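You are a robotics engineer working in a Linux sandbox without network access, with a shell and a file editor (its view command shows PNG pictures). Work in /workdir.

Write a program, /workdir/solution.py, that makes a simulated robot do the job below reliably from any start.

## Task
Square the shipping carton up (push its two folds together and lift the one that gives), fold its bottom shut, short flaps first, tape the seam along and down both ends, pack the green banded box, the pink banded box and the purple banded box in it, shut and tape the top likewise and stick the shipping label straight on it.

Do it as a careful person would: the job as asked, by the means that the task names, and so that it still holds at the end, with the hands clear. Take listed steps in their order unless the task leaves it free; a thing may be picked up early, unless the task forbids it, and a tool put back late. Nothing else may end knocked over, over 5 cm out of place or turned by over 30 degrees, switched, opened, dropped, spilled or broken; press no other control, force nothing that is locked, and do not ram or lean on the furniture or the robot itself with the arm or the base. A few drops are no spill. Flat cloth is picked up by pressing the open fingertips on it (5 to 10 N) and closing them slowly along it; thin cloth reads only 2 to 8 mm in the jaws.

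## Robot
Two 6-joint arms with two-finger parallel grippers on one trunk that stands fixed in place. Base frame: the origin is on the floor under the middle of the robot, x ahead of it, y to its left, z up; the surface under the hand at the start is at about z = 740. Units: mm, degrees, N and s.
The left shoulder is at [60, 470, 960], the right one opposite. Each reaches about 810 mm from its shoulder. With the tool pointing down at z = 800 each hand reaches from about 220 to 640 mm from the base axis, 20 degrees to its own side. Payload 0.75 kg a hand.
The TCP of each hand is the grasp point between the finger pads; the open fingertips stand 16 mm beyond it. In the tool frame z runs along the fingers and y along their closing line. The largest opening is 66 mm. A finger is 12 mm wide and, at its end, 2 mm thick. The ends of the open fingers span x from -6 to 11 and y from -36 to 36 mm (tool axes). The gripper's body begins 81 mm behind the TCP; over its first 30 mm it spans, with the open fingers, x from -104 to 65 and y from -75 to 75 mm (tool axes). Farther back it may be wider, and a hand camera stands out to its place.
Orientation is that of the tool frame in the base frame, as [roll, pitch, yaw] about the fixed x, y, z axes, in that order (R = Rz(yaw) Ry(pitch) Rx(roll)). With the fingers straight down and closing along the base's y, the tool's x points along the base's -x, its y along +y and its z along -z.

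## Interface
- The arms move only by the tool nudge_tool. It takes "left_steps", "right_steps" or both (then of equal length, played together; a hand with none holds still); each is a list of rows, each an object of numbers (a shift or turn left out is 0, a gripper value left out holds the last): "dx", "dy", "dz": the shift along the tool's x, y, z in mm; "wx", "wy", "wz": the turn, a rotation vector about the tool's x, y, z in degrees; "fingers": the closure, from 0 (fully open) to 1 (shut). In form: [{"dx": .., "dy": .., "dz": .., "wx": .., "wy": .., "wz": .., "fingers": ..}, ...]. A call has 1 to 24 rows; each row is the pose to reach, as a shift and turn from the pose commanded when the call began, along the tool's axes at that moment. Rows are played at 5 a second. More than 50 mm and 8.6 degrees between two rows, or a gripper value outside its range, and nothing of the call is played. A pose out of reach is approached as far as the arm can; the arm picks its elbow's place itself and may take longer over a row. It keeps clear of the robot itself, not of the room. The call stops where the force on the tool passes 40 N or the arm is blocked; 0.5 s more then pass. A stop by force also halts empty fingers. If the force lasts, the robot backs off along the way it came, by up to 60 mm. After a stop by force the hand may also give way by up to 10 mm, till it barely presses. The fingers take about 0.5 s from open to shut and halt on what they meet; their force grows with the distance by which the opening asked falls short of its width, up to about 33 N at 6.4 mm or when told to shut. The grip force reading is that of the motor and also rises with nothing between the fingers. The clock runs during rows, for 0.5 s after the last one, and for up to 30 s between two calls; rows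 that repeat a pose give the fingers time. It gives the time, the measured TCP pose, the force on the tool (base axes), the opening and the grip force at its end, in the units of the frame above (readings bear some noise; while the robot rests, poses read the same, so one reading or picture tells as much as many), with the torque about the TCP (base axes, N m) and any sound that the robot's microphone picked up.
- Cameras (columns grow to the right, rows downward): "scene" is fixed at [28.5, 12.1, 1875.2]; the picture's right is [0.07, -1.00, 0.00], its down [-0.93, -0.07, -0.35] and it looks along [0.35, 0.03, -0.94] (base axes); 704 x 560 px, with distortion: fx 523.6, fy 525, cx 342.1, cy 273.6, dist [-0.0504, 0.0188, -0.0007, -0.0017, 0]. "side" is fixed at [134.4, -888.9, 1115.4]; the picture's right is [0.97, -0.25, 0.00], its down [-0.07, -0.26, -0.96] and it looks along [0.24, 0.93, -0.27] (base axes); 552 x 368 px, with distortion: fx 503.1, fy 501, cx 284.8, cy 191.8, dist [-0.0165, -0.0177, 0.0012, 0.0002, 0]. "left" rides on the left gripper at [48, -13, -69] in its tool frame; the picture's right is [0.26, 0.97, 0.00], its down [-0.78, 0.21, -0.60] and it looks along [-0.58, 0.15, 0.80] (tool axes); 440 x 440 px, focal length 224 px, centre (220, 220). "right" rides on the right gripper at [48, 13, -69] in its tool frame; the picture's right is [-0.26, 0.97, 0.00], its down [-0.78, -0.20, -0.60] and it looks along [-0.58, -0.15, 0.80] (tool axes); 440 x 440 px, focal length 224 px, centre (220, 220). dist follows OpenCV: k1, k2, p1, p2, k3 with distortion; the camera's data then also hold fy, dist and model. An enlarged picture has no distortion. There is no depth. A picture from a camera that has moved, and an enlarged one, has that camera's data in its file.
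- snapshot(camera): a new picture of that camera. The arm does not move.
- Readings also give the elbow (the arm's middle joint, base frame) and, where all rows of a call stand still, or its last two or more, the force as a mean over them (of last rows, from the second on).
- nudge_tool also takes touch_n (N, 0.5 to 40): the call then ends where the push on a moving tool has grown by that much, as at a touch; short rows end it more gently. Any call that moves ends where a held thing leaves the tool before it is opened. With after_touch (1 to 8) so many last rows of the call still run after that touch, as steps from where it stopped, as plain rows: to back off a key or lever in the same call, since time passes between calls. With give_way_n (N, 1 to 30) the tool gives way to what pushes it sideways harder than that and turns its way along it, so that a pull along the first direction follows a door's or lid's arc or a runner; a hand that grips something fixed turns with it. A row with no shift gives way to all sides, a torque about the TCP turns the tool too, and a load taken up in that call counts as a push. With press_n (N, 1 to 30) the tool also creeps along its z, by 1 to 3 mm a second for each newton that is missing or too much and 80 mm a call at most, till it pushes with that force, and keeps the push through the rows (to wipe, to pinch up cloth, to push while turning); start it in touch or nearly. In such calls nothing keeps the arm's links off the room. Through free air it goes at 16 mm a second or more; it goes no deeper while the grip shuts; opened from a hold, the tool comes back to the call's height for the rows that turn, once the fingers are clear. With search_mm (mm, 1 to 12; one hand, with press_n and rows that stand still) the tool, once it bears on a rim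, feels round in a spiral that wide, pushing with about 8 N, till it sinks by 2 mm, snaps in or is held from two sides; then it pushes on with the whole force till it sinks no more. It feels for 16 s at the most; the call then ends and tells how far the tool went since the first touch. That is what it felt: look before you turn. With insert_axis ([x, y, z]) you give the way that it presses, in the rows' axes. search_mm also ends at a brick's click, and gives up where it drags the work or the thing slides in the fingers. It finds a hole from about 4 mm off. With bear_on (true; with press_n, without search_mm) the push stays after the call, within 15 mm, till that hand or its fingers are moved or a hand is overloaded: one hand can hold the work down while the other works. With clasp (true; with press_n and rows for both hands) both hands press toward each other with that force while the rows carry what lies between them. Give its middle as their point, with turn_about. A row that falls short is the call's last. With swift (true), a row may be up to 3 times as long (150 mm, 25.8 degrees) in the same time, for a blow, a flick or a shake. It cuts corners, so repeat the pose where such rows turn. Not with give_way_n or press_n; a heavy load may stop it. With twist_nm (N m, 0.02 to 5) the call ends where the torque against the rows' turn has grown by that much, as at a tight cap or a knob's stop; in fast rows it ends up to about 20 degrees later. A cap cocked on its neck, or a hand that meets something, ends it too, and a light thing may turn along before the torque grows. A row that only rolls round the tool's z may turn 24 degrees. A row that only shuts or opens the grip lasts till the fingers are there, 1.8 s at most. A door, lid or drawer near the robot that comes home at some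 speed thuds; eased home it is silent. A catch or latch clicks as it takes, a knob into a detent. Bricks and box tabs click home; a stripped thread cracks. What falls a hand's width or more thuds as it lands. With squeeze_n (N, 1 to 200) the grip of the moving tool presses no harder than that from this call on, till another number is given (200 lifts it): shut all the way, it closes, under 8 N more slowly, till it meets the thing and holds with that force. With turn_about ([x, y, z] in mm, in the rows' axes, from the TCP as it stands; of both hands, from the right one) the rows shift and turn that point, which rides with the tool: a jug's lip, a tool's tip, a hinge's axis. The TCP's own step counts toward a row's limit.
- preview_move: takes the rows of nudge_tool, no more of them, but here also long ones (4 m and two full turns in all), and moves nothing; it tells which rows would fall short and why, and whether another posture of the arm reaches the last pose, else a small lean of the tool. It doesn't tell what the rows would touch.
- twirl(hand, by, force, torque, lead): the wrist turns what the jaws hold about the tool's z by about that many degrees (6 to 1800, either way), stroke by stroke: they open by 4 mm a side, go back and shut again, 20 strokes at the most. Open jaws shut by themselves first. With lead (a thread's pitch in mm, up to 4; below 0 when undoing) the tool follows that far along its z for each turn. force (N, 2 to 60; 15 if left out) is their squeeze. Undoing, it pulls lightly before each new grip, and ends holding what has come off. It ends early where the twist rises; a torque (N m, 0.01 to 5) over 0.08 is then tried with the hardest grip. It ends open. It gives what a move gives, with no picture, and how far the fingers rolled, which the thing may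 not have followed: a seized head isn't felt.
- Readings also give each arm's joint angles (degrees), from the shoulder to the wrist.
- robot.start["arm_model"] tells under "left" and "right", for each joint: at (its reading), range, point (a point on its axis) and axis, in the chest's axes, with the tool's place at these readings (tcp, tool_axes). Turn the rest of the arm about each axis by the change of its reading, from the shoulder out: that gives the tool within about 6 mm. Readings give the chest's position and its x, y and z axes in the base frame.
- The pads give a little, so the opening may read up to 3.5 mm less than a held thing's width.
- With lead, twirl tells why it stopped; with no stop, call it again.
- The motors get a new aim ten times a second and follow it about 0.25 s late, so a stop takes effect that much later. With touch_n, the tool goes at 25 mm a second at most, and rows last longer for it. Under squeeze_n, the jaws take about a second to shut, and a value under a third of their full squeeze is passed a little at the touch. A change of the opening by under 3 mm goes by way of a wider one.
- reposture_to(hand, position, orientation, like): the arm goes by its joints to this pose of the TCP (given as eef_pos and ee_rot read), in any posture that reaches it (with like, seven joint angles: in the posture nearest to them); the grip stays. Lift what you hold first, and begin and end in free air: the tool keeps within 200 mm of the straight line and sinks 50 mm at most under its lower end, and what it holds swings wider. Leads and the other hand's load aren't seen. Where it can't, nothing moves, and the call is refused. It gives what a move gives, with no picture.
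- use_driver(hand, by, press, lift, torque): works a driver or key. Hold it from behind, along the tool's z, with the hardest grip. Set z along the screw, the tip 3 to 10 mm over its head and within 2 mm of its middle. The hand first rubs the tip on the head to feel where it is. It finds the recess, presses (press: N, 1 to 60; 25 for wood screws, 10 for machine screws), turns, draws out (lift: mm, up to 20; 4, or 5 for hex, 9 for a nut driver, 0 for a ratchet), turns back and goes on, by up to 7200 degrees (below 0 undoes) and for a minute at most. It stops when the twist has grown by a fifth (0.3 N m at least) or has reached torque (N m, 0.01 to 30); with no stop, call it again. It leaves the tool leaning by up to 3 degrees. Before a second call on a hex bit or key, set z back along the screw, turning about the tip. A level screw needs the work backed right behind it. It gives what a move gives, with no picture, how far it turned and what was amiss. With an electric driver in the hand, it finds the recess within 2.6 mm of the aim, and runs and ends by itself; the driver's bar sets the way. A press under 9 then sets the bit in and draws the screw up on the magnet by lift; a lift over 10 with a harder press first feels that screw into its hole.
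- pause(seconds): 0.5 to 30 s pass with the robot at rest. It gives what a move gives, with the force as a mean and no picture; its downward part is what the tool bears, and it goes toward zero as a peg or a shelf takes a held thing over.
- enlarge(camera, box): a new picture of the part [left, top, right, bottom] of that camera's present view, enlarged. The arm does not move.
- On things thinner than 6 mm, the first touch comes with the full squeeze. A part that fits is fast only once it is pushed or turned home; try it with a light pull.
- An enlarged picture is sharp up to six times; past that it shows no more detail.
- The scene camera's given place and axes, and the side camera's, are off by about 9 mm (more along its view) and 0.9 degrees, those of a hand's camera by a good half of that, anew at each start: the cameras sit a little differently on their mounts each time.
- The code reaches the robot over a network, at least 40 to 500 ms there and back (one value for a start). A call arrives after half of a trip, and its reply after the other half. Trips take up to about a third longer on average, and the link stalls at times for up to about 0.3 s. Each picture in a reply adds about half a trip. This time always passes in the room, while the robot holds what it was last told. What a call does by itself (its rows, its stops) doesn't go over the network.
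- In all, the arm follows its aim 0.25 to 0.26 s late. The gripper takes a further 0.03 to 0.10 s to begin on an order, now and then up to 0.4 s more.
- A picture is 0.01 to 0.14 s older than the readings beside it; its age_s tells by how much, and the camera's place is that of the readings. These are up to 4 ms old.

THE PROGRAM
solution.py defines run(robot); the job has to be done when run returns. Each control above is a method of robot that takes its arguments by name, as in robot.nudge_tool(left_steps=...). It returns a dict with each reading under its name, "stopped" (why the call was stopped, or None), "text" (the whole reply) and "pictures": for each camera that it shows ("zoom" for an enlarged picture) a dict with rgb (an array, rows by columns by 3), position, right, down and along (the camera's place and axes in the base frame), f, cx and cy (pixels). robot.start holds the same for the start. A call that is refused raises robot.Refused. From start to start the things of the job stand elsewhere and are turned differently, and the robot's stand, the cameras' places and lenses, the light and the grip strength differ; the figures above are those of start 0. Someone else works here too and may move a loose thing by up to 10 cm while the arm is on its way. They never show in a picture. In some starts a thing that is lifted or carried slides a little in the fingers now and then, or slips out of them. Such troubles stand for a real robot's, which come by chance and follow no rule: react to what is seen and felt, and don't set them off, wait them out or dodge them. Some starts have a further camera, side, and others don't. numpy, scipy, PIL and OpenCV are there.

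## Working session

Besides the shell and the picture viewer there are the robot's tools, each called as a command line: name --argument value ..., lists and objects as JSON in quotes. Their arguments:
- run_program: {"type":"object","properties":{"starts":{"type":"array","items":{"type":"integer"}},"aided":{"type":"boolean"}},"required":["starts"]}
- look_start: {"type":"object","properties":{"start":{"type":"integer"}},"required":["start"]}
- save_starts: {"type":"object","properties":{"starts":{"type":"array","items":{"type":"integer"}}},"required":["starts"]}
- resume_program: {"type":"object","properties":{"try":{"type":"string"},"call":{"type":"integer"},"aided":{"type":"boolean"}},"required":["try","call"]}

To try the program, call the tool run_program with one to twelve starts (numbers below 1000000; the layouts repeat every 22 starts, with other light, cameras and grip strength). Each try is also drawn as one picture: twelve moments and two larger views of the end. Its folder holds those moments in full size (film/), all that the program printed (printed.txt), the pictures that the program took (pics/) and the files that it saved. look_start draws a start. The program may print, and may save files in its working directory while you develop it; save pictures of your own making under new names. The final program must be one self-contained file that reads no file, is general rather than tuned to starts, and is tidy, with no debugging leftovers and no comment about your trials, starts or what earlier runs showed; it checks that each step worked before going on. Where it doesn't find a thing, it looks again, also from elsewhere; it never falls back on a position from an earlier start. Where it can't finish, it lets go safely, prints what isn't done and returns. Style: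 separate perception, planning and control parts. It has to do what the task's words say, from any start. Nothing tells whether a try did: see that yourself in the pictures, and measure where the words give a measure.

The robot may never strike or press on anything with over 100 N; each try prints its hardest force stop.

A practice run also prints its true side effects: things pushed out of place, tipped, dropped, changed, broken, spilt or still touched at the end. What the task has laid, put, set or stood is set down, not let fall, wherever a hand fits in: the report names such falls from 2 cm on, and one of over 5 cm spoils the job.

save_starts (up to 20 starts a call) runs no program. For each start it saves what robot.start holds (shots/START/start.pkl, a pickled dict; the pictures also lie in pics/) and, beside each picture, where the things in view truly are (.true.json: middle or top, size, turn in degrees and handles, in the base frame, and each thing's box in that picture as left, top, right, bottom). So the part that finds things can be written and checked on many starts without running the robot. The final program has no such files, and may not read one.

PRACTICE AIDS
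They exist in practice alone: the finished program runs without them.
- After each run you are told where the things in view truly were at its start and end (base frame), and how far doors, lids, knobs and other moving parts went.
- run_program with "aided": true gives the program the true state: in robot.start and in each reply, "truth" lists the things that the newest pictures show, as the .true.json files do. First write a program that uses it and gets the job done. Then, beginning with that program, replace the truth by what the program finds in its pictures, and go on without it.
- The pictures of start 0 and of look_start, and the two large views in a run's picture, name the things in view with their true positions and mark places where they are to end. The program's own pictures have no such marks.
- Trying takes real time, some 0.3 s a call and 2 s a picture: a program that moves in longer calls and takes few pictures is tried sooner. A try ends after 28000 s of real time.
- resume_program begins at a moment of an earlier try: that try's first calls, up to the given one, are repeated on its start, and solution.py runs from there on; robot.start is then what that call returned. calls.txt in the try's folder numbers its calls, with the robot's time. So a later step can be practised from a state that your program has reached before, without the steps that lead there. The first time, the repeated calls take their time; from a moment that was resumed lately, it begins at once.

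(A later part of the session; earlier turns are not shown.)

```bash
cd /workdir && cat src/c_*.py src/d_*.py
```

```text
# ---------------------------------------------------------------------------
# Perception: fitting the outlines of the things to pictures
# ---------------------------------------------------------------------------
def camera_pose(picture):
    axes = np.c_[picture["right"], picture["down"], picture["along"]]
    return Pose(picture["position"], Rotation.from_matrix(axes).as_matrix())


def nudged(pose, change):
    """A pose shifted and turned in its own axes by six small numbers."""
    return pose @ Pose(change[:3], from_rotvec(change[3:6]))


class View:
    """A picture without distortion, the pose of its camera, and which of its pixels show the robot."""

    def __init__(self, picture, camera):
        self.camera, self.focal, self.centre = camera, picture["f"], vec(picture["cx"], picture["cy"]) - 0.5
        self.logs = np.log(cv2.GaussianBlur(picture["rgb"].astype(np.float32), (0, 0), 0.8) + 10)
        self.hidden = np.zeros(self.logs.shape[:2], np.uint8)

    def depth(self, points):
        return np.maximum((points - self.camera.p) @ self.camera.R[:, 2], 10.0)

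    def project(self, points):
        across = (points - self.camera.p) @ self.camera.R[:, :2]
        return self.centre + self.focal * across / self.depth(points)[..., None]

    def cover(self, solids):
        """The pixels that these solids take up."""
        mask = np.zeros_like(self.hidden)
        for solid in solids:
            hull = cv2.convexHull(np.clip(self.project(solid) * 8, -1e5, 1e5).round().astype(np.int32))
            cv2.fillConvexPoly(mask, hull, 1, shift=3)
        return mask

    def hide(self, solids, margin):
        self.hidden |= cv2.dilate(self.cover(solids), np.ones((2 * margin + 1,) * 2, np.uint8))

    def tint(self, mix):
        """The picture as a mix of the logarithms of red, green and blue, or as all three; NaN where hidden."""
        return np.where(self.hidden[..., None], np.float32(np.nan), self.logs) @ np.float32(mix)


def contrast(inner, outer, colours):
    """The step down from a thing to its background in one tint, or the size of the step in all colours."""
    return np.linalg.norm(inner - outer, axis=-1) if colours else inner - outer


def sample(image, pixels):
    """The values at these pixels (an array with two or three axes), NaN outside the image."""
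    places = np.clip(pixels, -1e4, 1e4).astype(np.float32).reshape(len(pixels), -1, 2)
    values = cv2.remap(image, places, None, cv2.INTER_LINEAR, borderValue=(np.nan,) * 4)
    return values.reshape(pixels.shape[:-1] + image.shape[2:])


BLEED = 0.5                     # pixels by which a bright thing seems larger than it is
WARM, BLUE = (1, -0.5, -0.5), (0, 0, 1)      # tints in which a thing stands out from what is round it
ANY_COLOUR = np.eye(3)


class Outline:
    """Points along the silhouette of some solids in a view, and the edges that the picture shows near them."""

    def __init__(self, view, solids, spacing=6.0):
        self.view = view
        corners, ends, shares, start = np.vstack(solids), [], [], 0
        pixels = view.project(corners)
        for solid in solids:
            hull = start + cv2.convexHull(np.float32(pixels[start:start + len(solid)]), returnPoints=False)[:, 0]
            start += len(solid)
            for a, b in zip(hull, np.roll(hull, -1)):
                count = int(np.linalg.norm(corners[a] - corners[b]) / spacing + 0.3)
                ends += [(a, b)] * count
                shares += list((np.arange(count) + 0.5) / max(count, 1))
        self.ends, self.shares = np.array(ends), np.array(shares)[:, None]
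        along = pixels[self.ends[:, 1]] - pixels[self.ends[:, 0]]
        self.normals = along[:, ::-1] * (1, -1) / (np.linalg.norm(along, axis=1, keepdims=True) + 1e-9)
        beside = view.project(self.points(corners))[:, None] + self.normals[:, None] * vec(2, 4)[:, None]
        if np.ptp(corners[:, 2]) > 0.1:                     # a flat pattern shows its inner edges too
            self.keep(~(sample(np.float32(view.cover(solids)), beside) > 0.1).any(axis=1))
        self.total = len(self.ends)
        self.found = None

    def keep(self, chosen):
        self.ends, self.shares, self.normals = self.ends[chosen], self.shares[chosen], self.normals[chosen]

    def points(self, corners):
        return corners[self.ends[:, 0]] * (1 - self.shares) + corners[self.ends[:, 1]] * self.shares

    def seek(self, corners, image, reach):
        """Look `reach` mm to both sides of each point for the step down from the thing to its background."""
        points = self.points(corners)
        pixels, scale = self.view.project(points), self.view.focal / self.view.depth(points)
        offsets = np.linspace(-1, 1, 61) * np.maximum(reach * scale, 2.0)[:, None]
        half = np.maximum(1.3, offsets[:, 1:2] - offsets[:, :1])
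        inner, outer = (sample(image, pixels[:, None] + self.normals[:, None] * (offsets + s)[..., None])
                        for s in (-half, half))
        steps = contrast(inner, outer, image.ndim == 3)
        visible = np.isfinite(steps[:, 30])
        steps = np.nan_to_num(steps) * (1 - 0.25 * (reach > 5) * abs(np.linspace(-1, 1, 61)))
        best, rows = steps.argmax(axis=1), np.arange(len(points))
        self.visible = visible.sum()
        good = (visible | (reach > 5)) & (steps[rows, best] > 0.1) & (best > 0) & (best < 60)
        self.found = (pixels + self.normals * (offsets[rows, best][:, None] - BLEED * (image.ndim == 2)))[good]
        self.scale = scale[good]
        self.keep(good)
        return self

    def misfit(self, corners):
        """How far (mm) the points lie outside the edges that were found."""
        return ((self.view.project(self.points(corners)) - self.found) * self.normals).sum(axis=1) / self.scale


def robust_fit(misfit, guess, prior, spread, tolerance):
    """The numbers near `prior` that make most of the misfits smaller than the tolerance."""
    def cost(x):
        errors = misfit(x)
        return np.r_[errors / np.sqrt(1 + (errors / tolerance) ** 2) / 3.0, (x - prior) / spread]
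    return least_squares(cost, guess, max_nfev=8).x


class Sighting:
    """A fitted thing: its numbers, the share of its outline that was in sight and the share of that which fits."""

    def __init__(self, numbers, in_sight, fitting):
        self.numbers, self.in_sight, self.fitting = numbers, in_sight, fitting

    def sure(self, in_sight=0.45, fitting=0.55):
        return self.in_sight >= in_sight and self.fitting >= fitting


def refine(view, model, guess, spread, tint=WARM, reaches=(14, 7, 4, 3)):
    """Fit model(numbers) -> solids to the view, from a guess that is about as close as the first reach."""
    image, numbers = view.tint(tint), np.array(guess, float)
    for reach in reaches:
        solids = model(numbers)
        outline = Outline(view, solids).seek(np.vstack(solids), image, reach)
        if len(outline.ends) < 8:
            return Sighting(numbers, 0.0, 0.0)
        numbers = robust_fit(lambda x: outline.misfit(np.vstack(model(x))), numbers, guess, spread, reach / 3)
    close = np.abs(outline.misfit(np.vstack(model(numbers)))) < 2.0
    return Sighting(numbers, outline.visible / outline.total, close.sum() / outline.visible)


def search(view, model, guess, shift, turn, tint=WARM, step=7.0, turn_step=4.0):
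    """The best of the model's places (its numbers begin with x, y and azimuth) on a grid round a guess."""
    image = cv2.GaussianBlur(view.tint(tint), (0, 0), 1.0)
    offsets = np.arange(-(shift // step), shift // step + 1) * step
    grid = block(offsets, offsets, (0,))
    best = (-np.inf, None)
    for angle in np.arange(-(turn // turn_step), turn // turn_step + 1) * turn_step:
        numbers = np.array(guess, float)
        numbers[2] += angle
        solids = model(numbers)
        outline = Outline(view, solids, 12.0)
        points = outline.points(np.vstack(solids))
        pixels = view.project(points + grid[:, None])
        across = outline.normals * (0.8 * step * view.focal / view.depth(points))[:, None]
        steps = contrast(sample(image, pixels - across), sample(image, pixels + across), image.ndim == 3)
        scores = np.nan_to_num(np.tanh(steps / 0.4), nan=0.2).mean(axis=1)
        if scores.max() > best[0]:
            numbers[:2] += grid[scores.argmax(), :2]
            best = (scores.max(), numbers)
    return best[1]


def locate(view, model, guess, spread, shift, turn, tint=WARM):
    """Find a thing that lies within `shift` mm and `turn` degrees of a guess."""
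    return refine(view, model, search(view, model, guess, shift, turn, tint), spread, tint)


def flat_carton(numbers):
    return SLEEVE.model((*numbers, FLAT_SHEAR))


def locate_carton(view, carton, guess, shift, turn):
    """Find the carton; while none of its flaps is folded its shear may be far from the guess too."""
    floppy = carton.upper == carton.lower == OPEN and guess[3] > 45
    best = None
    for change in (0, -9, -18, 9, 18) if floppy else (0,):
        seen = locate(view, carton.model, guess + (0, 0, 0, change), (20, 20, 8, 8), shift, turn)
        if best is None or seen.fitting > best.fitting:
            best = seen
        if best.fitting > 0.93:
            break
    return best


def standing_on(height, solids):
    """The model of a rigid thing that stands level; its numbers are x, y and azimuth."""
    return lambda numbers: placed(level(numbers[0], numbers[1], height, numbers[2]), solids)


gun_model, box_model = standing_on(BOARDS, GUN_SOLIDS), standing_on(BOARDS, BOX_TOP)
label_model = standing_on(FEEDER_TOP, LABEL_FACE)
# How a band's logarithms of red, green and blue differ from those of the brown beside it
BAND_TONES = {"green": vec(-0.78, -0.18, -0.15), "pink": vec(0.1, -0.05, 0.37), "purple": vec(-0.56, -0.59, 0.09)}


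def spot_box(view, colour, near, shift, top=BOARDS + BOX[2]):
    """The place within `shift` of a point that looks most like the top of the box with this band, and how unlike."""
    offsets = np.arange(-shift, shift + 1, 5.0)
    grid = block(offsets, offsets, (0,))
    spots = np.vstack([block((-67, -35, 35, 67), (-22, 22), (0,)), block((-23, 0, 23), (-22, 22), (0,))])
    logs = view.tint(ANY_COLOUR)
    best = (np.inf, None)
    for angle in range(0, 180, 6):
        seen = sample(logs, view.project(level(*near[:2], top, angle) @ spots + grid[:, None]))
        brown = seen[:, :8].mean(axis=1, keepdims=True)
        errors = seen - brown - np.outer(np.arange(len(spots)) >= 8, BAND_TONES[colour])
        errors -= 0.6 * errors.mean(axis=2, keepdims=True)
        costs = np.linalg.norm(errors, axis=2).mean(axis=1) + np.maximum(0.4 - brown[:, 0] @ WARM, 0)
        costs = np.nan_to_num(costs, nan=np.inf)
        if costs.min() < best[0]:
            best = (costs.min(), vec(*(near[:2] + grid[costs.argmin(), :2]), angle))
    return best[::-1]


class HandShot:
    """A hand camera's view, with the joint readings and the camera's stated mount."""

    def __init__(self, hand, view, angles, mount):
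        self.hand, self.view, self.angles, self.mount = hand, view, angles, mount


def calibrate(scene, shots, carton):
    """How the arms and cameras differ from their stated build, from views of the flat carton, whose place is fitted too.

    Gives the carton's numbers, the scene camera's error, each hand's (base, joint offsets, mount error)
    and the share of the outlines that fits.
    """
    stated = scene.camera
    first = {"left": 9, "right": 27}
    prior = np.r_[carton, np.zeros(42)]
    arm_spread = [4.0] * 3 + [0.25] * 3 + [0.5] * 3 + [2.0] * 3 + [4.0] * 3 + [0.4] * 3
    spread = np.r_[30, 30, 3, 6, 6, 10, [0.6] * 3, arm_spread * 2]
    views = [scene] + [shot.view for shot in shots]
    images = [view.tint(WARM) for view in views]

    def errors(x):
        return {h: (nudged(Pose(SHOULDER[h]), x[k:k + 6]) @ Pose(-SHOULDER[h]), x[k + 6:k + 12], x[k + 12:k + 18])
                for h, k in first.items()}

    def arrange(x):
        scene.camera, arms = nudged(stated, x[3:9]), errors(x)
        for shot in shots:
            base, offset, mount = arms[shot.hand]
            shot.view.camera = nudged(base @ forward(shot.hand, shot.angles + offset) @ shot.mount, mount)
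        return flat_carton(x[:3])

    def misfit(x):
        corners = np.vstack(arrange(x))
        return np.concatenate([outline.misfit(corners) for outline in outlines])

    numbers = prior
    for reach in (50, 35, 20, 10, 5, 4):
        solids = arrange(numbers)
        outlines = [Outline(view, solids).seek(np.vstack(solids), image, reach) for view, image in zip(views, images)]
        numbers = robust_fit(misfit, numbers, prior, spread, reach / 2.5)
    fitting = (np.abs(misfit(numbers)) < 2.5).sum() / sum(outline.visible for outline in outlines)
    return numbers[:3], numbers[3:9], errors(numbers), fitting


# ---------------------------------------------------------------------------
# Planning: where the hands go
# ---------------------------------------------------------------------------
class Stop:
    """A waypoint: a pose, a finger closure, and a push (N) that the point `at` (tool frame) is to exert there."""

    def __init__(self, pose, fingers=None, push=(0, 0, 0), at=(0, 0, TIP)):
        self.pose, self.fingers, self.push, self.at = pose, fingers, np.array(push, float), np.array(at, float)

    def toward(self, other, t):
        return Stop(self.pose.toward(other.pose, t), other.fingers, self.push + (other.push - self.push) * t, other.at)

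    def shifted(self, d):
        return Stop(self.pose.shifted(d), self.fingers, self.push, self.at)


SIDE = {"left": 1.0, "right": -1.0}
REST = {h: tip_at((320, s * 320, 1080), aim(-s * 50, 70)) for h, s in SIDE.items()}       # beside the carton
TUCKED = {h: tip_at((150, s * 190, 1010), aim(-s * 72, 85)) for h, s in SIDE.items()}     # out of the scene camera's way
# The tool's azimuth, pitch and roll, and the camera's distance, for the views that calibrate each arm
CALIBRATION_VIEWS = {
    "left": ((-100, 30, -150, 340), (-80, 30, 180, 340), (-160, 105, -150, 270), (0, 60, -60, 340),
             (20, 30, 180, 340), (-20, 30, 180, 340), (100, 105, -90, 270), (-120, 75, -30, 270)),
    "right": ((120, 60, 60, 340), (80, 60, -90, 340), (0, 45, 150, 270), (20, 30, 180, 340),
              (0, 30, 180, 340), (-160, 105, 180, 270), (100, 45, 180, 270), (80, 30, 180, 340))}


def looking_at(point, R, mount, distance):
    """The TCP pose with these axes whose camera has the point a little above its picture's middle."""
    return Pose(point - R @ (mount @ (unit((0, -0.25, 1)) * distance)), R)


def closure(width):
    return 1 - width / 66.0


def touch(frame, point, normal, R, force=0.0, width=0.0):
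    """The shut fingertips, or one of the open ones, pressing on a point of a face (all given in a frame)."""
    contact = vec(4.5, width / 2 + 1 if width else 0, TIP)
    clear = np.abs(R.T @ normal) @ vec(6.5, 1 if width else 2, 0)
    return Stop(frame @ Pose(point + normal * clear - R @ contact, R), closure(width), -frame.R @ normal * force, contact)


def flap_spot(out, angle, reach, side, gap=0.0):
    """A point of an upper flap's outer face and its normal; `out` points from the carton's middle to the flap's wall."""
    half, hinge = (HALF_LENGTH, SHORT_HINGE) if out[0] else (HALF_WIDTH, LONG_HINGE)
    normal = out * cos(angle) + Z * sin(angle)
    along = Z * cos(angle) - out * sin(angle)
    return out * (half + CARD / 2) + Z * hinge + along * reach + normal * (CARD / 2 + gap) + np.cross(Z, out) * side, normal


# -- Squaring
FLAT_HEIGHTS = {"left": 10.0, "right": 12.5}            # of the flat carton's upper face, above the table
TABLE_FRICTION = 0.4


def on_flat(place, force=0.0, lift=0.0):
    """Both fingertips on the flat carton at an (x, y, azimuth)."""
    frame = level(place[0], place[1], TABLE, place[2])
    return tuple(touch(frame, vec(s * 125, 0, FLAT_HEIGHTS[h] + lift), Z, rot_z(-place[2]) @ aim(-s * 90, 75), force)
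                 for h, s in SIDE.items())


FLAT_RIM = np.vstack([block(np.linspace(-204, 204, 25), (-149, 149), (TABLE,)),
                      block((-204, 204), np.linspace(-149, 149, 19), (TABLE,))])


def flat_room(places, round_it):
    """How far the flat carton stays from the things round it, at each of these (x, y, azimuth)."""
    rims = np.array([level(x, y, 0, azimuth) @ FLAT_RIM for x, y, azimuth in places])
    return np.min([thing.distance(rims) for thing in round_it], axis=0)


def dragging(start, end, round_it, force):
    """Pairs of waypoints that slide the flat carton past the things round it, against the table's friction."""
    def route(via):
        return np.vstack([np.linspace(start[:3], via, 5), np.linspace(via, end, 5)[1:]])

    def merit(places):
        length = np.linalg.norm(np.diff(places, axis=0) * (1, 1, 2.5), axis=1).sum()
        return np.minimum(flat_room(places, round_it), 8).sum() - 0.05 * length
    vias = (start[:3] + end) / 2 + block(range(-40, 41, 20), range(-40, 41, 20), (-12, -6, 0, 6, 12))
    pairs = [on_flat(place, force) for place in max(map(route, vias), key=merit)]
    for before, after in zip(pairs, pairs[1:]):
        for a, b in zip(before, after):
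            way = b.pose.p - a.pose.p
            b.push += TABLE_FRICTION * force * way / (np.linalg.norm(way) + 1)
    return pairs[1:]


class Squaring:
    """The fingertips at the two folds of a flat carton. Lengths run from the middle of the wall that stays down."""

    LEFT_FOLD, RIGHT_FOLD = 126.0, -287.0
    END = vec(378, -10, 90)             # where the carton is slid to while it opens
    HEIGHTS = {"left": TABLE + 3.5, "right": TABLE + 8.3}

    def __init__(self, place):
        self.frame = level(place[0], place[1], 0, place[2]) @ Pose((HALF_WIDTH, 0, 0))

    def finger(self, hand, along, height, pitch, push=(0, 0), slid=0.0):
        frame = self.frame.toward(level(*self.END[:2], 0, self.END[2]), slid)
        pose = frame @ tip_at((along, 0, height), aim(90 + 90 * SIDE[hand], pitch))
        return Stop(pose, 1, frame.R @ vec(push[0], 0, push[1]))

    def at_folds(self, heights, out=0.0, force=0.0, rise=0.0):
        """Pushing the folds together, the right one raised by `rise`."""
        span = np.sqrt((self.LEFT_FOLD - self.RIGHT_FOLD) ** 2 - (rise + 7 * (rise > 0)) ** 2)
        pitch = np.interp(rise, (0, 20, 45, 70), (75, 72, 66, 64))
        return (self.finger("left", self.LEFT_FOLD + out, heights["left"], 90, (-force, 0)),
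                self.finger("right", self.LEFT_FOLD - span - out, heights["right"] + rise, pitch, (force, 0)))

    def beside_folds(self, force):
        """Pressing on the table just outside the folds."""
        return (self.finger("left", self.LEFT_FOLD + 9, TABLE + 1.2, 90, (0, -force)),
                self.finger("right", self.RIGHT_FOLD - 9, TABLE + 3.3, 75, (0, -force)))

    def opened(self, angle, force, out=0.0):
        """The walls at this angle to each other; past square the carton rolls over its right lower edge."""
        slid = np.interp(angle, (35, 62), (0, 1))
        reach = np.interp(angle, (60, 85), (165, 153))
        left_pitch, right_pitch = np.interp(angle, (40, 75), (88, 46)), np.interp(angle, (30, 88), (64, 60))
        roll = max(0, angle - 92)
        wall = angle - roll
        edge = vec(-HALF_LENGTH, TABLE + 4)
        left = edge + 2 * HALF_LENGTH * vec(cos(roll), sin(roll)) + (4 + out, 11 * cos(left_pitch) - 2.5 + out)
        off = 4 * vec(sin(wall), cos(wall)) if reach < 160 else vec(3, 0)
        right = edge + reach * vec(-cos(wall), sin(wall)) - off - (out, 0)
        push = unit(right - left) * force
        return self.finger("left", *left, left_pitch, push, slid), self.finger("right", *right, right_pitch, -push, slid)


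def skin(solids):
    """Corners of the solids and points between them."""
    return np.vstack([(solid[:, None] + solid[None]).reshape(-1, 3) / 2 for solid in solids])


def squaring_place(round_it):
    """The place for the flat carton, near the middle between the arms, that leaves it and the hands most room."""
    hand = np.unique(skin(hand_solids(0)).round(), axis=0)
    plan = Squaring((0, 0, 0))
    left, right = (stop.pose @ hand for stop in plan.at_folds(plan.HEIGHTS, out=9))
    tall = [thing for thing in round_it if thing.high[2] > BOARDS]
    places = block(range(358, 429, 10), range(0, 71, 5), range(72, 109, 6))

    def room(points):
        points = np.array([level(x, y, 0, azimuth) @ points for x, y, azimuth in places])
        return np.min([thing.distance(points) for thing in tall], axis=0)
    tightest = np.min([room(left) + 6, room(right) + 4, flat_room(places, round_it) + 2], axis=0)
    offside = 0.03 * np.hypot(places[:, 0] - 378, places[:, 1] - 30) + 0.1 * abs(places[:, 2] - 90)
    return places[np.argmax(np.minimum(tightest, 16) - offside)]


# -- Moving the carton between the hands
FOLDING_PLACE, PACKING_PLACE, TAPING_PLACE = vec(368, 20, 90), vec(360, 95, 90), vec(355, -25, 148)
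TURNING_PLACE = vec(375, 25, 90)
END_WALL = HALF_LENGTH + CARD + 1


def carrying(pose, force=0.0, out=0.0, lift=0.0):
    """The shut fingertips on the two short walls of the standing carton, above its centre of gravity."""
    turn = (heading(pose.R[:, 0]), (90, 148))
    axes = {"left": aim(np.interp(*turn, (-90, -52)), 61), "right": aim(np.interp(*turn, (90, 113)), 53)}
    return tuple(Stop(tip_at(pose @ vec(s * (END_WALL + out), 0, 32 + lift), axes[h]), 1, -s * force * pose.R[:, 0])
                 for h, s in SIDE.items())


class Turn:
    """A way to turn the carton about its length, with spread fingers on a spot of each short wall.

    The stages tell the angle turned, the height of the carton's middle and the hands' pitch about their fingertips.
    """

    def __init__(self, roll, spot, fingers, stages):
        self.roll, self.spot, self.fingers, self.stages = roll, spot, fingers, stages

    def hands(self, pose, stage, force=0.0, out=0.0, lift=0.0):
        """`pose` is the level frame at the carton's middle."""
        angle, _, pitch = self.stages[stage]
        frame = pose.shifted(Z * lift) @ Pose(R=rot_x(angle))
        return tuple(Stop(frame @ tip_at((s * (END_WALL + out), *self.spot), rot_x(self.roll) @ aim(90 + 90 * s, pitch)),
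                          self.fingers, -s * force * pose.R[:, 0]) for s in SIDE.values())

    def path(self, start, end, force):
        poses = [start.toward(end, (angle / self.stages[-1][0]) ** 2) for angle, _, _ in self.stages]
        return [self.hands(pose, k, force, lift=self.stages[k][1] - pose.p[2]) for k, pose in enumerate(poses)]


# The open sleeve shears at a touch, so the fingers that stand it up are spread across it as well as along it
STAND_UP = Turn(45, (20, 25), 0.1, ((0, 840, 45), (15, 876, 40), (30, 904, 25), (60, 928, -8), (90, 903, -30)))
TURN_OVER = Turn(180, (0, -12), 0.45, ((0, 914, -43), (-10, 935, -40), (-45, 935, -25), (-90, 935, 0), (-135, 935, 25),
                                       (-150, 935, 31), (-170, 870, 40), (-180, 826, 55)))


# -- Folding
def on_short_flaps(pose, angle, force=0.0, gap=0.0, reach=None):
    """Both hands from the robot's side on the short flaps; they follow them well into the empty carton."""
    reach = reach or np.interp(angle, (30, 60, 135), (60, 50, 32))
    R, spread = aim(-90, np.interp(angle, (30, 100), (65, 80))), np.interp(angle, (95, 135), (8, 0))
    return tuple(touch(pose, *flap_spot(s * X, angle, reach, -s * 8, gap), rot_y(s * spread) @ R, force)
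                 for s in SIDE.values())


def on_far_flap(pose, angle, force=0.0, gap=0.0):
    return touch(pose, *flap_spot(-Y, angle, 64, 42, gap), aim(165, 35), force)


def on_near_flap(pose, angle, force=0.0, gap=0.0):
    """On the empty carton it is right opposite the other hand, as the carton would spin between them otherwise."""
    side, R = (35, aim(-50, 62)) if pose.p[2] < TABLE + FLAP else (-42, aim(-35, 45))
    return touch(pose, *flap_spot(Y, angle, 64, side, gap), R, force)


def on_long_flaps(pose, angle, force=0.0, gap=0.0):
    return on_far_flap(pose, angle, force, gap), on_near_flap(pose, angle, force, gap)


def on_left_flap(pose, angle, force=0.0, gap=0.0, roll=0.0, width=66.0, side_force=0.0):
    """One finger of the open left hand on the short flap; rolled, the other finger draws the near long flap in."""
    reach = np.interp(angle, (30, 90), (46, 36))
    stop = touch(pose, *flap_spot(X, angle, reach, 42, gap), aim(180, 30, -roll), force, width)
    return Stop(stop.pose, stop.fingers, stop.push - pose.R @ Y * side_force, stop.at)


def on_right_flap(pose, angle, force=0.0, gap=0.0):
    return touch(pose, *flap_spot(-X, angle, 46, 25, gap), aim(0, 30), force)


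# -- Taping
GUN_GRIP = Pose((-51, -20.5, 25), aim(0, 58, 180))      # the TCP in the gun's frame
GUN_WEIGHT, GUN_CENTRE = 2.6, vec(20, -12, 29)
WALL_FORCES = (6.0, 7.0)                # the tape takes from about 4 N on; much more pries the fingers open
ON_END, ON_TOP = HALF_LENGTH + CARD + ROLLER_RADIUS, LID + ROLLER_RADIUS     # where the roller's axle runs


def raising_gun(gun, grip, clear=0.0):
    """TCP poses that stand the lying gun up on its nose, and one in the air from which it reaches the carton."""
    gun = gun.turned(rot_z(min(0, 10 - heading(gun.R[:, 0]))), gun.p)       # keeps the wrist from going straight
    nose, azimuth = gun @ NOSE, heading(gun.R[:, 0])

    def held(pitch, yaw, at):
        R = rot_z(yaw) @ rot_y(pitch)
        return Pose(at - R @ NOSE, R) @ grip
    pivot = [held(60 * t, azimuth - (azimuth + 15) * t * t, nose + X * (470 - nose[0]) * t + Z * clear * min(1, 3 * t))
             for t in np.linspace(0, 1, 7)]
    return pivot, held(70, -60, vec(460, nose[1] + 10, BOARDS + 64))


def rolling(pose, grip, x, z, lean, push=(0, 0), y=0.0):
    """The gun over the carton's seam with its roller at (x, z), the handle leaning back by `lean`."""
    forward_axis = -(sin(lean) * X + cos(lean) * Z)
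    R = np.c_[forward_axis, np.cross(Y, forward_axis), Y]
    gun = pose @ Pose(vec(x, y, z) - R @ ROLLER, R)
    return Stop(gun @ grip, None, pose.R @ vec(push[0], 0, push[1]), grip.inverse() @ ROLLER)


def astride_seam(pose, height, force=0.0):
    """The open left hand with one finger on each long flap."""
    return Stop(pose @ tip_at((25, 0, LID + 2 + height), aim(180, 55)), 0, -Z * force)


def beside_seam(pose, height, force=0.0):
    return Stop(pose @ tip_at((30, -58, LID + 3 + height), aim(115, 40)), 1, -Z * force)


# -- Packing
BOX_WEIGHT = 2.0
BOX_GRIP = Pose((14, 0, 102), aim(0, 74))       # the TCP in a box's frame
SLOTS = (-1, 1, 0)              # along the carton: the two outer boxes go in first


def box_frame(place):
    """A box's frame, with x the way along it that points away from the left shoulder."""
    outward = heading(place[:2] - SHOULDER["left"][:2])
    return level(place[0], place[1], BOARDS, outward + wrap(place[2] - outward, 180))


def box_grasp(box):
    """The TCP on a standing box; the hand leans a little where the arm would be stretched or near the wall."""
    def strain(pose):
        reach = np.linalg.norm(pose @ (Z * -WRIST) - SHOULDER["left"])
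        return max(reach - 585, 0) + max((pose @ np.vstack(hand_solids(66)))[:, 1].max() - 618, 0)
    poses = [box @ Pose(BOX_GRIP.p, rot_x(lean) @ BOX_GRIP.R) for lean in sorted(range(-8, 9), key=abs)]
    return min(poses, key=strain)


def eased(hand, pose):
    """A pose, leant toward the shoulder about the TCP as far as it takes to leave the elbow bent."""
    axis = unit(np.cross(pose.p - SHOULDER[hand], Z))
    for lean in range(0, 40, 2):
        leant = pose.turned(from_rotvec(axis * lean), pose.p)
        if np.linalg.norm(leant @ (Z * -WRIST) - SHOULDER[hand]) < 580:
            break
    return leant


def in_slot(pose, grip, slot, height, dip=0.0, back=0.0, tilt=15.0):
    """A box above its slot. It dips its far corner to pass the flaps, and tilts its foot toward the carton's end."""
    box = Pose((back, 0, height)).turned(rot_y(-dip), vec(back - BOX[0] / 2, 0, height))
    box = box.turned(rot_x(slot * tilt), vec(0, -BOX[1] / 2 * slot, height))
    return pose @ level((84 if tilt else 70) * slot, 0, 2 * CARD - LID, -90) @ box @ grip


# -- Labelling
LABEL_PLACE = Pose((0, 42, LID))                # on the near long flap, its long side along the seam
PINCH = 20 - LABEL[0] / 2                       # how far from the label's middle the fingertips reach


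def pinching(frame, x, z, pitch, width):
    """The fingers, one above the other, at a point over a label's middle line."""
    R = aim(0, pitch, 90)
    return Stop(frame @ Pose(vec(x, 0, z) - R @ vec(4.5, 0, TIP), R), closure(width))


def dabbing(frame, x, height, force=0.0):
    """The half-open left hand on the label."""
    return Stop(touch(frame, vec(x, 0, height), Z, aim(165, 60)).pose, 0.45, -Z * force)
```

```bash
cd /workdir && cat src/e_*.py; cat exp/dbg.py exp/watch.py exp/p2.py
```

```text
# ---------------------------------------------------------------------------
# Control: moving the arms
# ---------------------------------------------------------------------------
STIFFNESS = vec(68.0, 265.0, 260.0, 40.0, 60.0, 10.4)     # N m a radian, from the waist to the wrist


class Arm:
    """One arm: where it is told to be, where it is, and what its joints' offsets and friction are."""

    def __init__(self, name, reply):
        self.name = name
        self.base = Pose()                                          # how the arm's foot stands off its stated place
        self.offset = np.zeros(6)                                   # true angles less read angles
        self.drag = np.c_[np.zeros(6), [0.15, 0.55, 0.45, 0.25, 0.3, 0.25]]   # droop and friction band
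        self.drag_cov = np.tile(np.diag([0.3, 0.03]), (6, 1, 1))
        self.way = np.zeros(6)
        self.load, self.load_at = 0.0, np.zeros(3)                  # weight held (N), and where (tool frame)
        self.read(reply)
        self.resync()

    def read(self, reply):
        rpy = reply[self.name + "_ee_rot"]
        self.reading = Pose(reply[self.name + "_eef_pos"], rot_z(rpy[2]) @ rot_y(rpy[1]) @ rot_x(rpy[0]))
        angles = np.delete(np.array(reply[self.name + "_joint angles"], float), 2)
        finer = inverse(self.name, self.reading, angles)
        self.angles = finer if finer is not None and np.abs(finer - angles).max() < 0.5 else angles
        self.force = np.array(reply[self.name + "_ft_force"], float)
        self.width = reply[self.name + "_gripper_width"]

    def resync(self):
        self.command, self.command_angles = self.reading, self.angles
        self.aim, self.goal_angles = Stop(self.pose), self.angles + self.offset

    def correct(self, base, offset):
        self.base, self.offset, self.goal_angles = base, offset, self.goal_angles + offset - self.offset
        self.aim = Stop(self.forward(self.goal_angles))

    def forward(self, angles):
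        return self.base @ forward(self.name, angles)

    def inverse(self, pose, near=None):
        return inverse(self.name, self.base.inverse() @ pose, near)

    def margin(self, pose):
        """How far (degrees) the joints stay within their ranges at a pose."""
        angles = self.inverse(pose)
        return joint_margin(None if angles is None else angles - self.offset)

    def swing(self, start, end):
        """The most that a joint turns between two poses."""
        first = self.inverse(start)
        last = None if first is None else self.inverse(end, first)
        return 0.0 if last is None else np.abs(last - first).max()

    @property
    def goal(self):
        return self.aim.pose

    @property
    def pose(self):
        return self.forward(self.angles + self.offset)

    @property
    def tip(self):
        return self.pose @ vec(0, 0, TIP)

    def commands(self, stops, free):
        """For each stop the (goal angles, way, command angles) that make up for offsets, friction and give."""
        out, way = [], self.way.copy()
        last = self.angles + self.offset if free else self.goal_angles
        near = self.goal_angles
        for stop in stops:
            pose = stop.pose
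            near = self.inverse(pose, near)
            if joint_margin(None if near is None else near - self.offset) < 1.0:
                raise Trouble("the %s arm cannot reach %s" % (self.name, np.round(pose.p)))
            moves = np.abs(near - last) > 0.06
            way = np.where(moves, np.sign(near - last), way)
            last = np.where(moves, near, last)
            torque = (stop.push @ jacobian(self.name, near, pose @ stop.at)
                      + self.load * Z @ jacobian(self.name, near, pose @ self.load_at))
            give = np.degrees(torque / 1000 / STIFFNESS)
            out.append((near, way, near - self.offset - self.drag[:, 0] + way * self.drag[:, 1] + give))
        return out

    def learn(self, before):
        """After a move through free air, refine the droop and friction of the joints that moved."""
        error = self.angles - self.command_angles
        for j in np.flatnonzero((np.abs(self.angles - before) > 0.15) & (np.abs(error) < 2.5)):
            H = vec(1, -self.way[j])
            P = self.drag_cov[j] + np.diag([0.02, 0.0005])
            gain = P @ H / (H @ P @ H + 0.03)
            self.drag[j] += gain * (error[j] - H @ self.drag[j])
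            self.drag_cov[j] = P - np.outer(gain, H @ P)
        self.drag[:, 1] = np.clip(self.drag[:, 1], 0.0, 1.0)


class Motion:
    """Plays paths of true poses. A waypoint is a Pose or a Stop."""

    ROWS = 24

    def __init__(self, robot):
        self.robot = robot
        self.reply, self.sounds = robot.start, []
        self.arms = {h: Arm(h, robot.start) for h in HANDS}
        self.left, self.right = self.arms["left"], self.arms["right"]

    def take(self, reply):
        self.reply = reply
        self.sounds += [word.strip() for line in reply["text"].splitlines() if line.startswith("heard:")
                        for word in line[6:].split(",")]
        for arm in self.arms.values():
            arm.read(reply)
            if reply.get("stopped"):
                arm.resync()
        return reply

    def spread(self, paths, step, turn):
        """Cut the waypoints of one or both hands into rows that are played together."""
        rows = {h: [] for h in paths}
        at = {h: self.arms[h].aim for h in paths}
        for points in zip(*paths.values()):
            points = {h: w if isinstance(w, Stop) else Stop(w) for h, w in zip(paths, points)}
            gaps = np.array([at[h].pose.gap(w.pose) + (np.linalg.norm(w.push - at[h].push),
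                                                       self.arms[h].swing(at[h].pose, w.pose)) for h, w in points.items()])
            n = max(1, int(np.ceil((gaps / (step, turn, 2.0, 14.0)).max() - 1e-6)))
            for h, stop in points.items():
                rows[h] += [at[h].toward(stop, (k + 1) / n) for k in range(n)]
                at[h] = stop
        return rows

    def move(self, left=None, right=None, step=30.0, turn=6.0, free=True):
        """Follow the waypoints; `free` tells that nothing is touched."""
        paths = {h: w if isinstance(w, list) else [w] for h, w in zip(HANDS, (left, right)) if w is not None}
        rows = self.spread(paths, step, turn)
        for h in rows:
            self.arms[h].commands(rows[h], free)
        count = len(next(iter(rows.values())))
        for first in range(0, count, self.ROWS):
            if not self.play({h: r[first:first + self.ROWS] for h, r in rows.items()}, free):
                raise Trouble("the robot stopped (%s)" % self.reply["stopped"])

    def together(self, pairs, **options):
        """Move both hands along (left, right) pairs of waypoints."""
        self.move([pair[0] for pair in pairs], [pair[1] for pair in pairs], **options)

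    def play(self, rows, free):
        plans, steps = {}, {}
        for h, hand_rows in rows.items():
            arm = self.arms[h]
            plans[h] = arm.commands(hand_rows, free)
            steps[h + "_steps"], previous = [], arm.command
            for (_, _, angles), stop in zip(plans[h], hand_rows):
                target = forward(h, angles)
                excess = max(np.array(previous.gap(target)) / (49.0, 8.4))
                previous = previous.toward(target, 1 / excess) if excess > 1 else target
                change = arm.command.inverse() @ previous
                row = dict(zip(("dx", "dy", "dz", "wx", "wy", "wz"), map(float, np.r_[change.p, to_rotvec(change.R)])))
                if stop.fingers is not None:
                    row["fingers"] = float(stop.fingers)
                steps[h + "_steps"].append(row)
            plans[h] = plans[h][-1] + (previous, arm.angles)
        reply = self.take(self.robot.nudge_tool(**steps))
        if reply["stopped"]:
            return False
        for h, (goal_angles, way, angles, command, before) in plans.items():
            arm = self.arms[h]
            arm.aim, arm.goal_angles, arm.way = rows[h][-1], goal_angles, way
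            arm.command, arm.command_angles = command, angles
            if h + " hand out of reach" in reply["text"]:
                arm.resync()
            elif free:
                arm.learn(before)
        return True

    def sweep(self, hand, pose, count=8, flipped=False):
        """Waypoints on which the joints go evenly to a pose, with the wrist bent its usual way or the other."""
        arm = self.arms[hand]
        start, end = arm.goal_angles, arm.inverse(pose)
        if end is None:
            raise Trouble("the %s arm cannot reach %s" % (hand, np.round(pose.p)))
        if flipped:
            end = wrap(flip_wrist(end))
        return [arm.forward(start + (end - start) * (k + 1) / count) for k in range(count)]

    def settle(self, hands, within=1.2, tries=3):
        """In free air, correct the hands till their tips are that close to where they were sent."""
        for _ in range(tries):
            off = {h: [self.arms[h].goal] * 2 for h in hands
                   if np.linalg.norm(self.arms[h].goal @ vec(0, 0, TIP) - self.arms[h].tip) > within}
            if not off:
                return
            self.move(**off)

    def bear(self, tries=6, **stops):
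        """Press on the surfaces at these stops; tells for each hand the shift from where its surface was expected."""
        shifts = {h: np.zeros(3) for h in stops}
        for _ in range(tries):
            self.move(**{h: stop.shifted(shifts[h]) for h, stop in stops.items()}, step=6, free=False)
            sinking = []
            for h, stop in stops.items():
                way = unit(stop.push)
                sinking.append(way @ (self.arms[h].pose @ stop.at - self.arms[h].goal @ stop.at))
                shifts[h] += way * sinking[-1]
            if np.abs(sinking).max() < 0.7:
                break
        return shifts

    def grip(self, hand, fingers):
        """Move only the fingers; tells the opening."""
        self.take(self.robot.nudge_tool(**{hand + "_steps": [{"fingers": float(fingers)}] * 3}))
        return self.arms[hand].width

    def wait(self, seconds):
        self.take(self.robot.pause(seconds=seconds))

    def travel(self, fingers=None, **targets):
        """Take one or both hands through free air to these poses or stops, by their joints."""
        stops = {h: w if isinstance(w, Stop) else Stop(w, fingers) for h, w in targets.items()}
        self.move(**{h: [Stop(pose, stop.fingers) for pose in self.sweep(h, stop.pose)] for h, stop in stops.items()},
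                  step=45, turn=8)


class Eyes:
    """Takes pictures and places their cameras truly."""

    def __init__(self, motion):
        self.motion = motion
        pictures = motion.robot.start["pictures"]
        self.whole = View(pictures["scene"], camera_pose(pictures["scene"]))
        self.scene_error = np.zeros(6)
        self.mounts = {h: motion.arms[h].reading.inverse() @ camera_pose(pictures[h]) for h in HANDS}

    def arm_solids(self, hand):
        arm = self.motion.arms[hand]
        elbow, wrist, R = arm_points(hand, arm.angles + arm.offset)
        joints = (SHOULDER[hand], elbow, wrist, wrist + 90 * R[:, 2])
        knuckle = np.vstack([np.eye(3) * 55, np.eye(3) * -55, block(*[(-32, 32)] * 3)])
        return placed(arm.pose, hand_solids(arm.width)) + [np.vstack([a + knuckle, b + knuckle])
                                                           for a, b in zip(joints, joints[1:])]

    def scene(self, point, radius):
        """The scene camera's enlarged view of what lies within `radius` of a point."""
        middle = self.whole.project(np.array(point, float))
        half = radius * self.whole.focal / self.whole.depth(np.array(point, float))
        size = self.whole.hidden.shape[::-1]
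        box = np.r_[np.clip(middle - half, 0, size), np.clip(middle + half, 0, size)]
        picture = self.motion.robot.enlarge(camera="scene", box=[int(v) for v in box])["pictures"]["zoom"]
        view = View(picture, nudged(camera_pose(picture), self.scene_error))
        view.hide(self.arm_solids("left") + self.arm_solids("right"), 4)
        return view

    def hand(self, hand):
        arm = self.motion.arms[hand]
        view = View(self.motion.robot.snapshot(camera=hand)["pictures"][hand], arm.pose @ self.mounts[hand])
        view.hide(placed(arm.pose, hand_solids(arm.width)[:2]), 8)
        return view

# ---- debugging aids (never in the final program)
import pickle, json, time, base64, io
np.set_printoptions(precision=1, suppress=True, linewidth=250)
_L = []
def log(*a):
    if not _L: _L.append(open('log.txt', 'w', buffering=1))
    print(*a, file=_L[0])
class Spy:
    def __init__(s, robot):
        s.r = robot; s.start = robot.start; s.Refused = robot.Refused; s.T = {}; s.fresh = set(); s.n = 0; s.pic=None
        s.cams = dict(robot.start.get('pictures', {})); s.note(robot.start)
    def note(s, r):
        if r.get('pictures'): s.fresh=set()
        for x in r.get('truth') or []:
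            n = x['name'].replace('shipping ', '').replace('carton ', ''); s.T[n] = x; s.fresh.add(n)
        for k, c in r.get('pictures', {}).items(): s.cams[k] = s.pic = c
        return r
    def __getattr__(s, k):
        f = getattr(s.r, k)
        def g(**kw):
            s.n += 1
            return s.note(f(**kw))
        return g
_play = Motion.play
def play(self, rows, free):
    want = {h: rows[h][-1].pose for h in rows}
    ok = _play(self, rows, free)
    for h in rows:
        a = self.arms[h]; t = want[h] @ vec(0, 0, TIP)
        log('  #%d t%.0f %s tip' % (self.robot.n, self.reply['time'], h[0]), *t.round().astype(int), 'err', *(a.tip - t).round(1), 'r%.1f' % a.pose.gap(want[h])[1], 'F', *a.force.round().astype(int), 'w%.1f' % a.width, 'q', *a.angles.round().astype(int))
    extra = [l[:170] for l in self.reply['text'].split('\n') if not l.startswith(('time', 'left_', 'right_', 'chest', 'right joints', 'left joints', 'truth', 'stops so far'))]
    if extra: log('     !!' if ok and 'heard' in extra[0] else '>>   !! #%d'%self.robot.n, extra)
    return ok
Motion.play = play
def true_box(T):
    th=[v['now'] if 'back' not in k else 180-v['now'] for k,v in T.items() if k.endswith('wall')]; th=np.mean(th) if th else 90
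    u=vec(-cos(th),sin(th),0); A=vec(120,0,0)-82.5*u; B=A-[240,0,0]
    W={'front':((A+B)/2,-Y),'back':((A+B)/2+165*u,Y),'left':(A+82.5*u,vec(sin(th),cos(th),0)),'right':(B+82.5*u,-vec(sin(th),cos(th),0))}
    a,b=[],[]
    for w,(c,n) in W.items():
        k='carton' if w=='front' else w+' wall'
        if k in T: a.append(c+1.75*n); b.append(T[k]['centre'])
        for e,s in (('top',1),('bottom',-1)):
            k='%s %s flap'%(w,e)
            if k in T:
                f=T[k]['now']; h=64.5 if w in('front','back') else 60.7
                a.append(c+s*h*Z+42*(s*Z*cos(f)-n*sin(f))+1.75*n); b.append(T[k]['centre'])
    if len(a)<4: return None,th
    a,b=np.array(a),np.array(b); R=Rotation.align_vectors(b-b.mean(0),a-a.mean(0))[0].as_matrix(); return Pose(b.mean(0)-R@a.mean(0),R),th
def tell(r):
    T={k:r.T[k] for k in r.fresh}; K,th=true_box(T); o=[]
    if K is not None: o+=[K.p,'az %.1f'%heading(K.R[:,0]),'up',(K.R[:,2]*100).round().astype(int),'th %.0f'%th,' '.join('%s=%.0f'%(k[:2]+k.split()[1][0].upper(),v['now']) for k,v in sorted(T.items(),key=lambda kv:kv[0].split()[1:2]+[kv[0]]) if 'flap' in k and abs(v['now'])>2)]
    return o
def _keep(f):
    def g(self,*a):
        v=f(self,*a); r=self.motion.robot; p=dict(r.pic); p['rgb']=cv2.imencode('.png',p['rgb'])[1]
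        pickle.dump(dict(stage=NOW[0],kind=f.__name__,args=a,pic=p,cam=(v.camera.p,v.camera.R),hidden=cv2.imencode('.png',v.hidden)[1],T={k:r.T[k] for k in r.fresh},
            arms={h:(x.angles,x.offset,x.width,x.pose.p,x.pose.R) for h,x in self.motion.arms.items()},mounts={h:(x.p,x.R) for h,x in self.mounts.items()}),open('view_%03d.pkl'%r.n,'wb'))
        if f.__name__=='scene' and r.fresh: log('>>     #%d true'%r.n,*tell(r))
        return v
    return g
Eyes.scene=_keep(Eyes.scene); Eyes.hand=_keep(Eyes.hand); NOW=['']
class Pk(pickle.Pickler):
    def persistent_id(s,o):
        if isinstance(o,Spy): return ('spy',0)
        if isinstance(o,View): return ('View',dict(o.__dict__,logs=None,hidden=o.hidden.shape))
        if not isinstance(o,type) and type(o).__name__ in globals() and globals()[type(o).__name__] is type(o) and type(o) is not Rotation: return (type(o).__name__,o.__dict__)
def dumps(o):
    b=io.BytesIO(); Pk(b).dump(o); return base64.b64encode(b.getvalue()).decode()
class Unp(pickle.Unpickler):
    def persistent_load(s,i):
        o=object.__new__(globals()[i[0]]); o.__dict__.update(i[1])
        if i[0]=='View': o.hidden=np.zeros(o.hidden,np.uint8)
        return o
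def restore(r):
    name,n,arms,eyes,rest=min((Unp(io.BytesIO(base64.b64decode(c))).load() for c in RESUME),key=lambda c:sum(np.abs(c[2][h]['reading'].p-r.start[h+'_eef_pos']).sum() for h in HANDS)); r.n=n
    job=object.__new__(Job); m=job.motion=Motion(r); job.left,job.right=m.left,m.right; job.eyes=object.__new__(Eyes); job.eyes.motion=m
    job.eyes.__dict__.update(eyes); job.__dict__.update(rest)
    for h in HANDS: m.arms[h].__dict__.update(arms[h])
    return job,name
def run(robot):
    r=Spy(robot); todo=(STAGES or ALL).split()
    if RESUME: job,name=restore(r); todo=todo[todo.index(name)+1:]
    else: job=Job(r)
    for f in todo:
        log('>> ====',f,'#%d'%r.n,'t%.0f'%job.motion.reply['time']); NOW[0]=f
        try: getattr(Job,f.rstrip('23'),globals().get(f))(job)
        except Trouble as e: log('>> TROUBLE',e); print('TROUBLE in',f,e); break
        open('ck_%s.txt'%f,'w').write('%d %s'%(r.n,dumps((f,r.n,{h:a.__dict__ for h,a in job.motion.arms.items()},{k:v for k,v in job.eyes.__dict__.items() if k!='motion'},{k:v for k,v in job.__dict__.items() if k not in('motion','eyes','left','right')}))))
ALL='calibrate survey lay_out square stand fold_bottom_shorts fold_bottom_longs over take_gun tape put_gun_back back flip pack fold_top over2 take_gun2 tape2 put_gun_back2 take_label stick_label last'
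STAGES=''
WATCH='tape tape2 flip stand'
_play2=Motion.play; JOB=[None]
def play2(self,rows,free):
    ok=_play2(self,rows,free); r=self.robot
    if NOW[0] in WATCH.split() and (not free or 'tape' in NOW[0] and 'right' in rows):
        r.enlarge(camera='scene',box=[0,0,*self.robot.start_size]); K,th=true_box({k:r.T[k] for k in r.fresh}); job=JOB[0]
        if K is None: return ok
        if 'tape' in NOW[0]:
            E=job.carton.pose(job.place); R=K.R if K.R[2,2]>0 else K.R@rot_x(180); R=R if R[:,0]@E.R[:,0]>0 else R@rot_z(180); K=Pose(K.p,R)
            G=self.right.pose@job.gun_grip.inverse(); o=['est',E.inverse()@(G@ROLLER),'aim',E.inverse()@(self.right.goal@job.gun_grip.inverse()@ROLLER)]
            if 'red tape gun' in r.fresh:
                g=r.T['red tape gun']; c=vec(*g['centre']); Rg=Rotation.align_vectors([unit(vec(*g['handles'][0])-c),G.R[:,2]],[unit([-93,-16.6,0]),Z],[100,1])[0].as_matrix()
                o+=['TRUE',K.inverse()@(c+Rg@(ROLLER-29*Z))]
            log('>>     ',*o,'K',K.p[:2],'%.0f'%heading(K.R[:,0]),*[l[7:] for l in self.reply['text'].split('\n') if l.startswith('heard')])
        else: log('>>     K',K.p,'roll %.0f'%heading(K.R[[2,0],2]),'th %.0f'%th,'tips',*[K.inverse()@self.arms[h].tip for h in HANDS])
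    return ok
Motion.play=play2
_restore=restore
def restore(r):
    job,name=_restore(r); JOB[0]=job; r.start_size=job.eyes.whole.hidden.shape[::-1]; return job,name
_init=Job.__init__
def init(s,r): _init(s,r); JOB[0]=s; r.start_size=s.eyes.whole.hidden.shape[::-1]
Job.__init__=init
WATCH='flip'
_flip=Job.flip
def flip(s):
    Motion.ROWS=6; _flip(s); Motion.ROWS=24
Job.flip=flip
```

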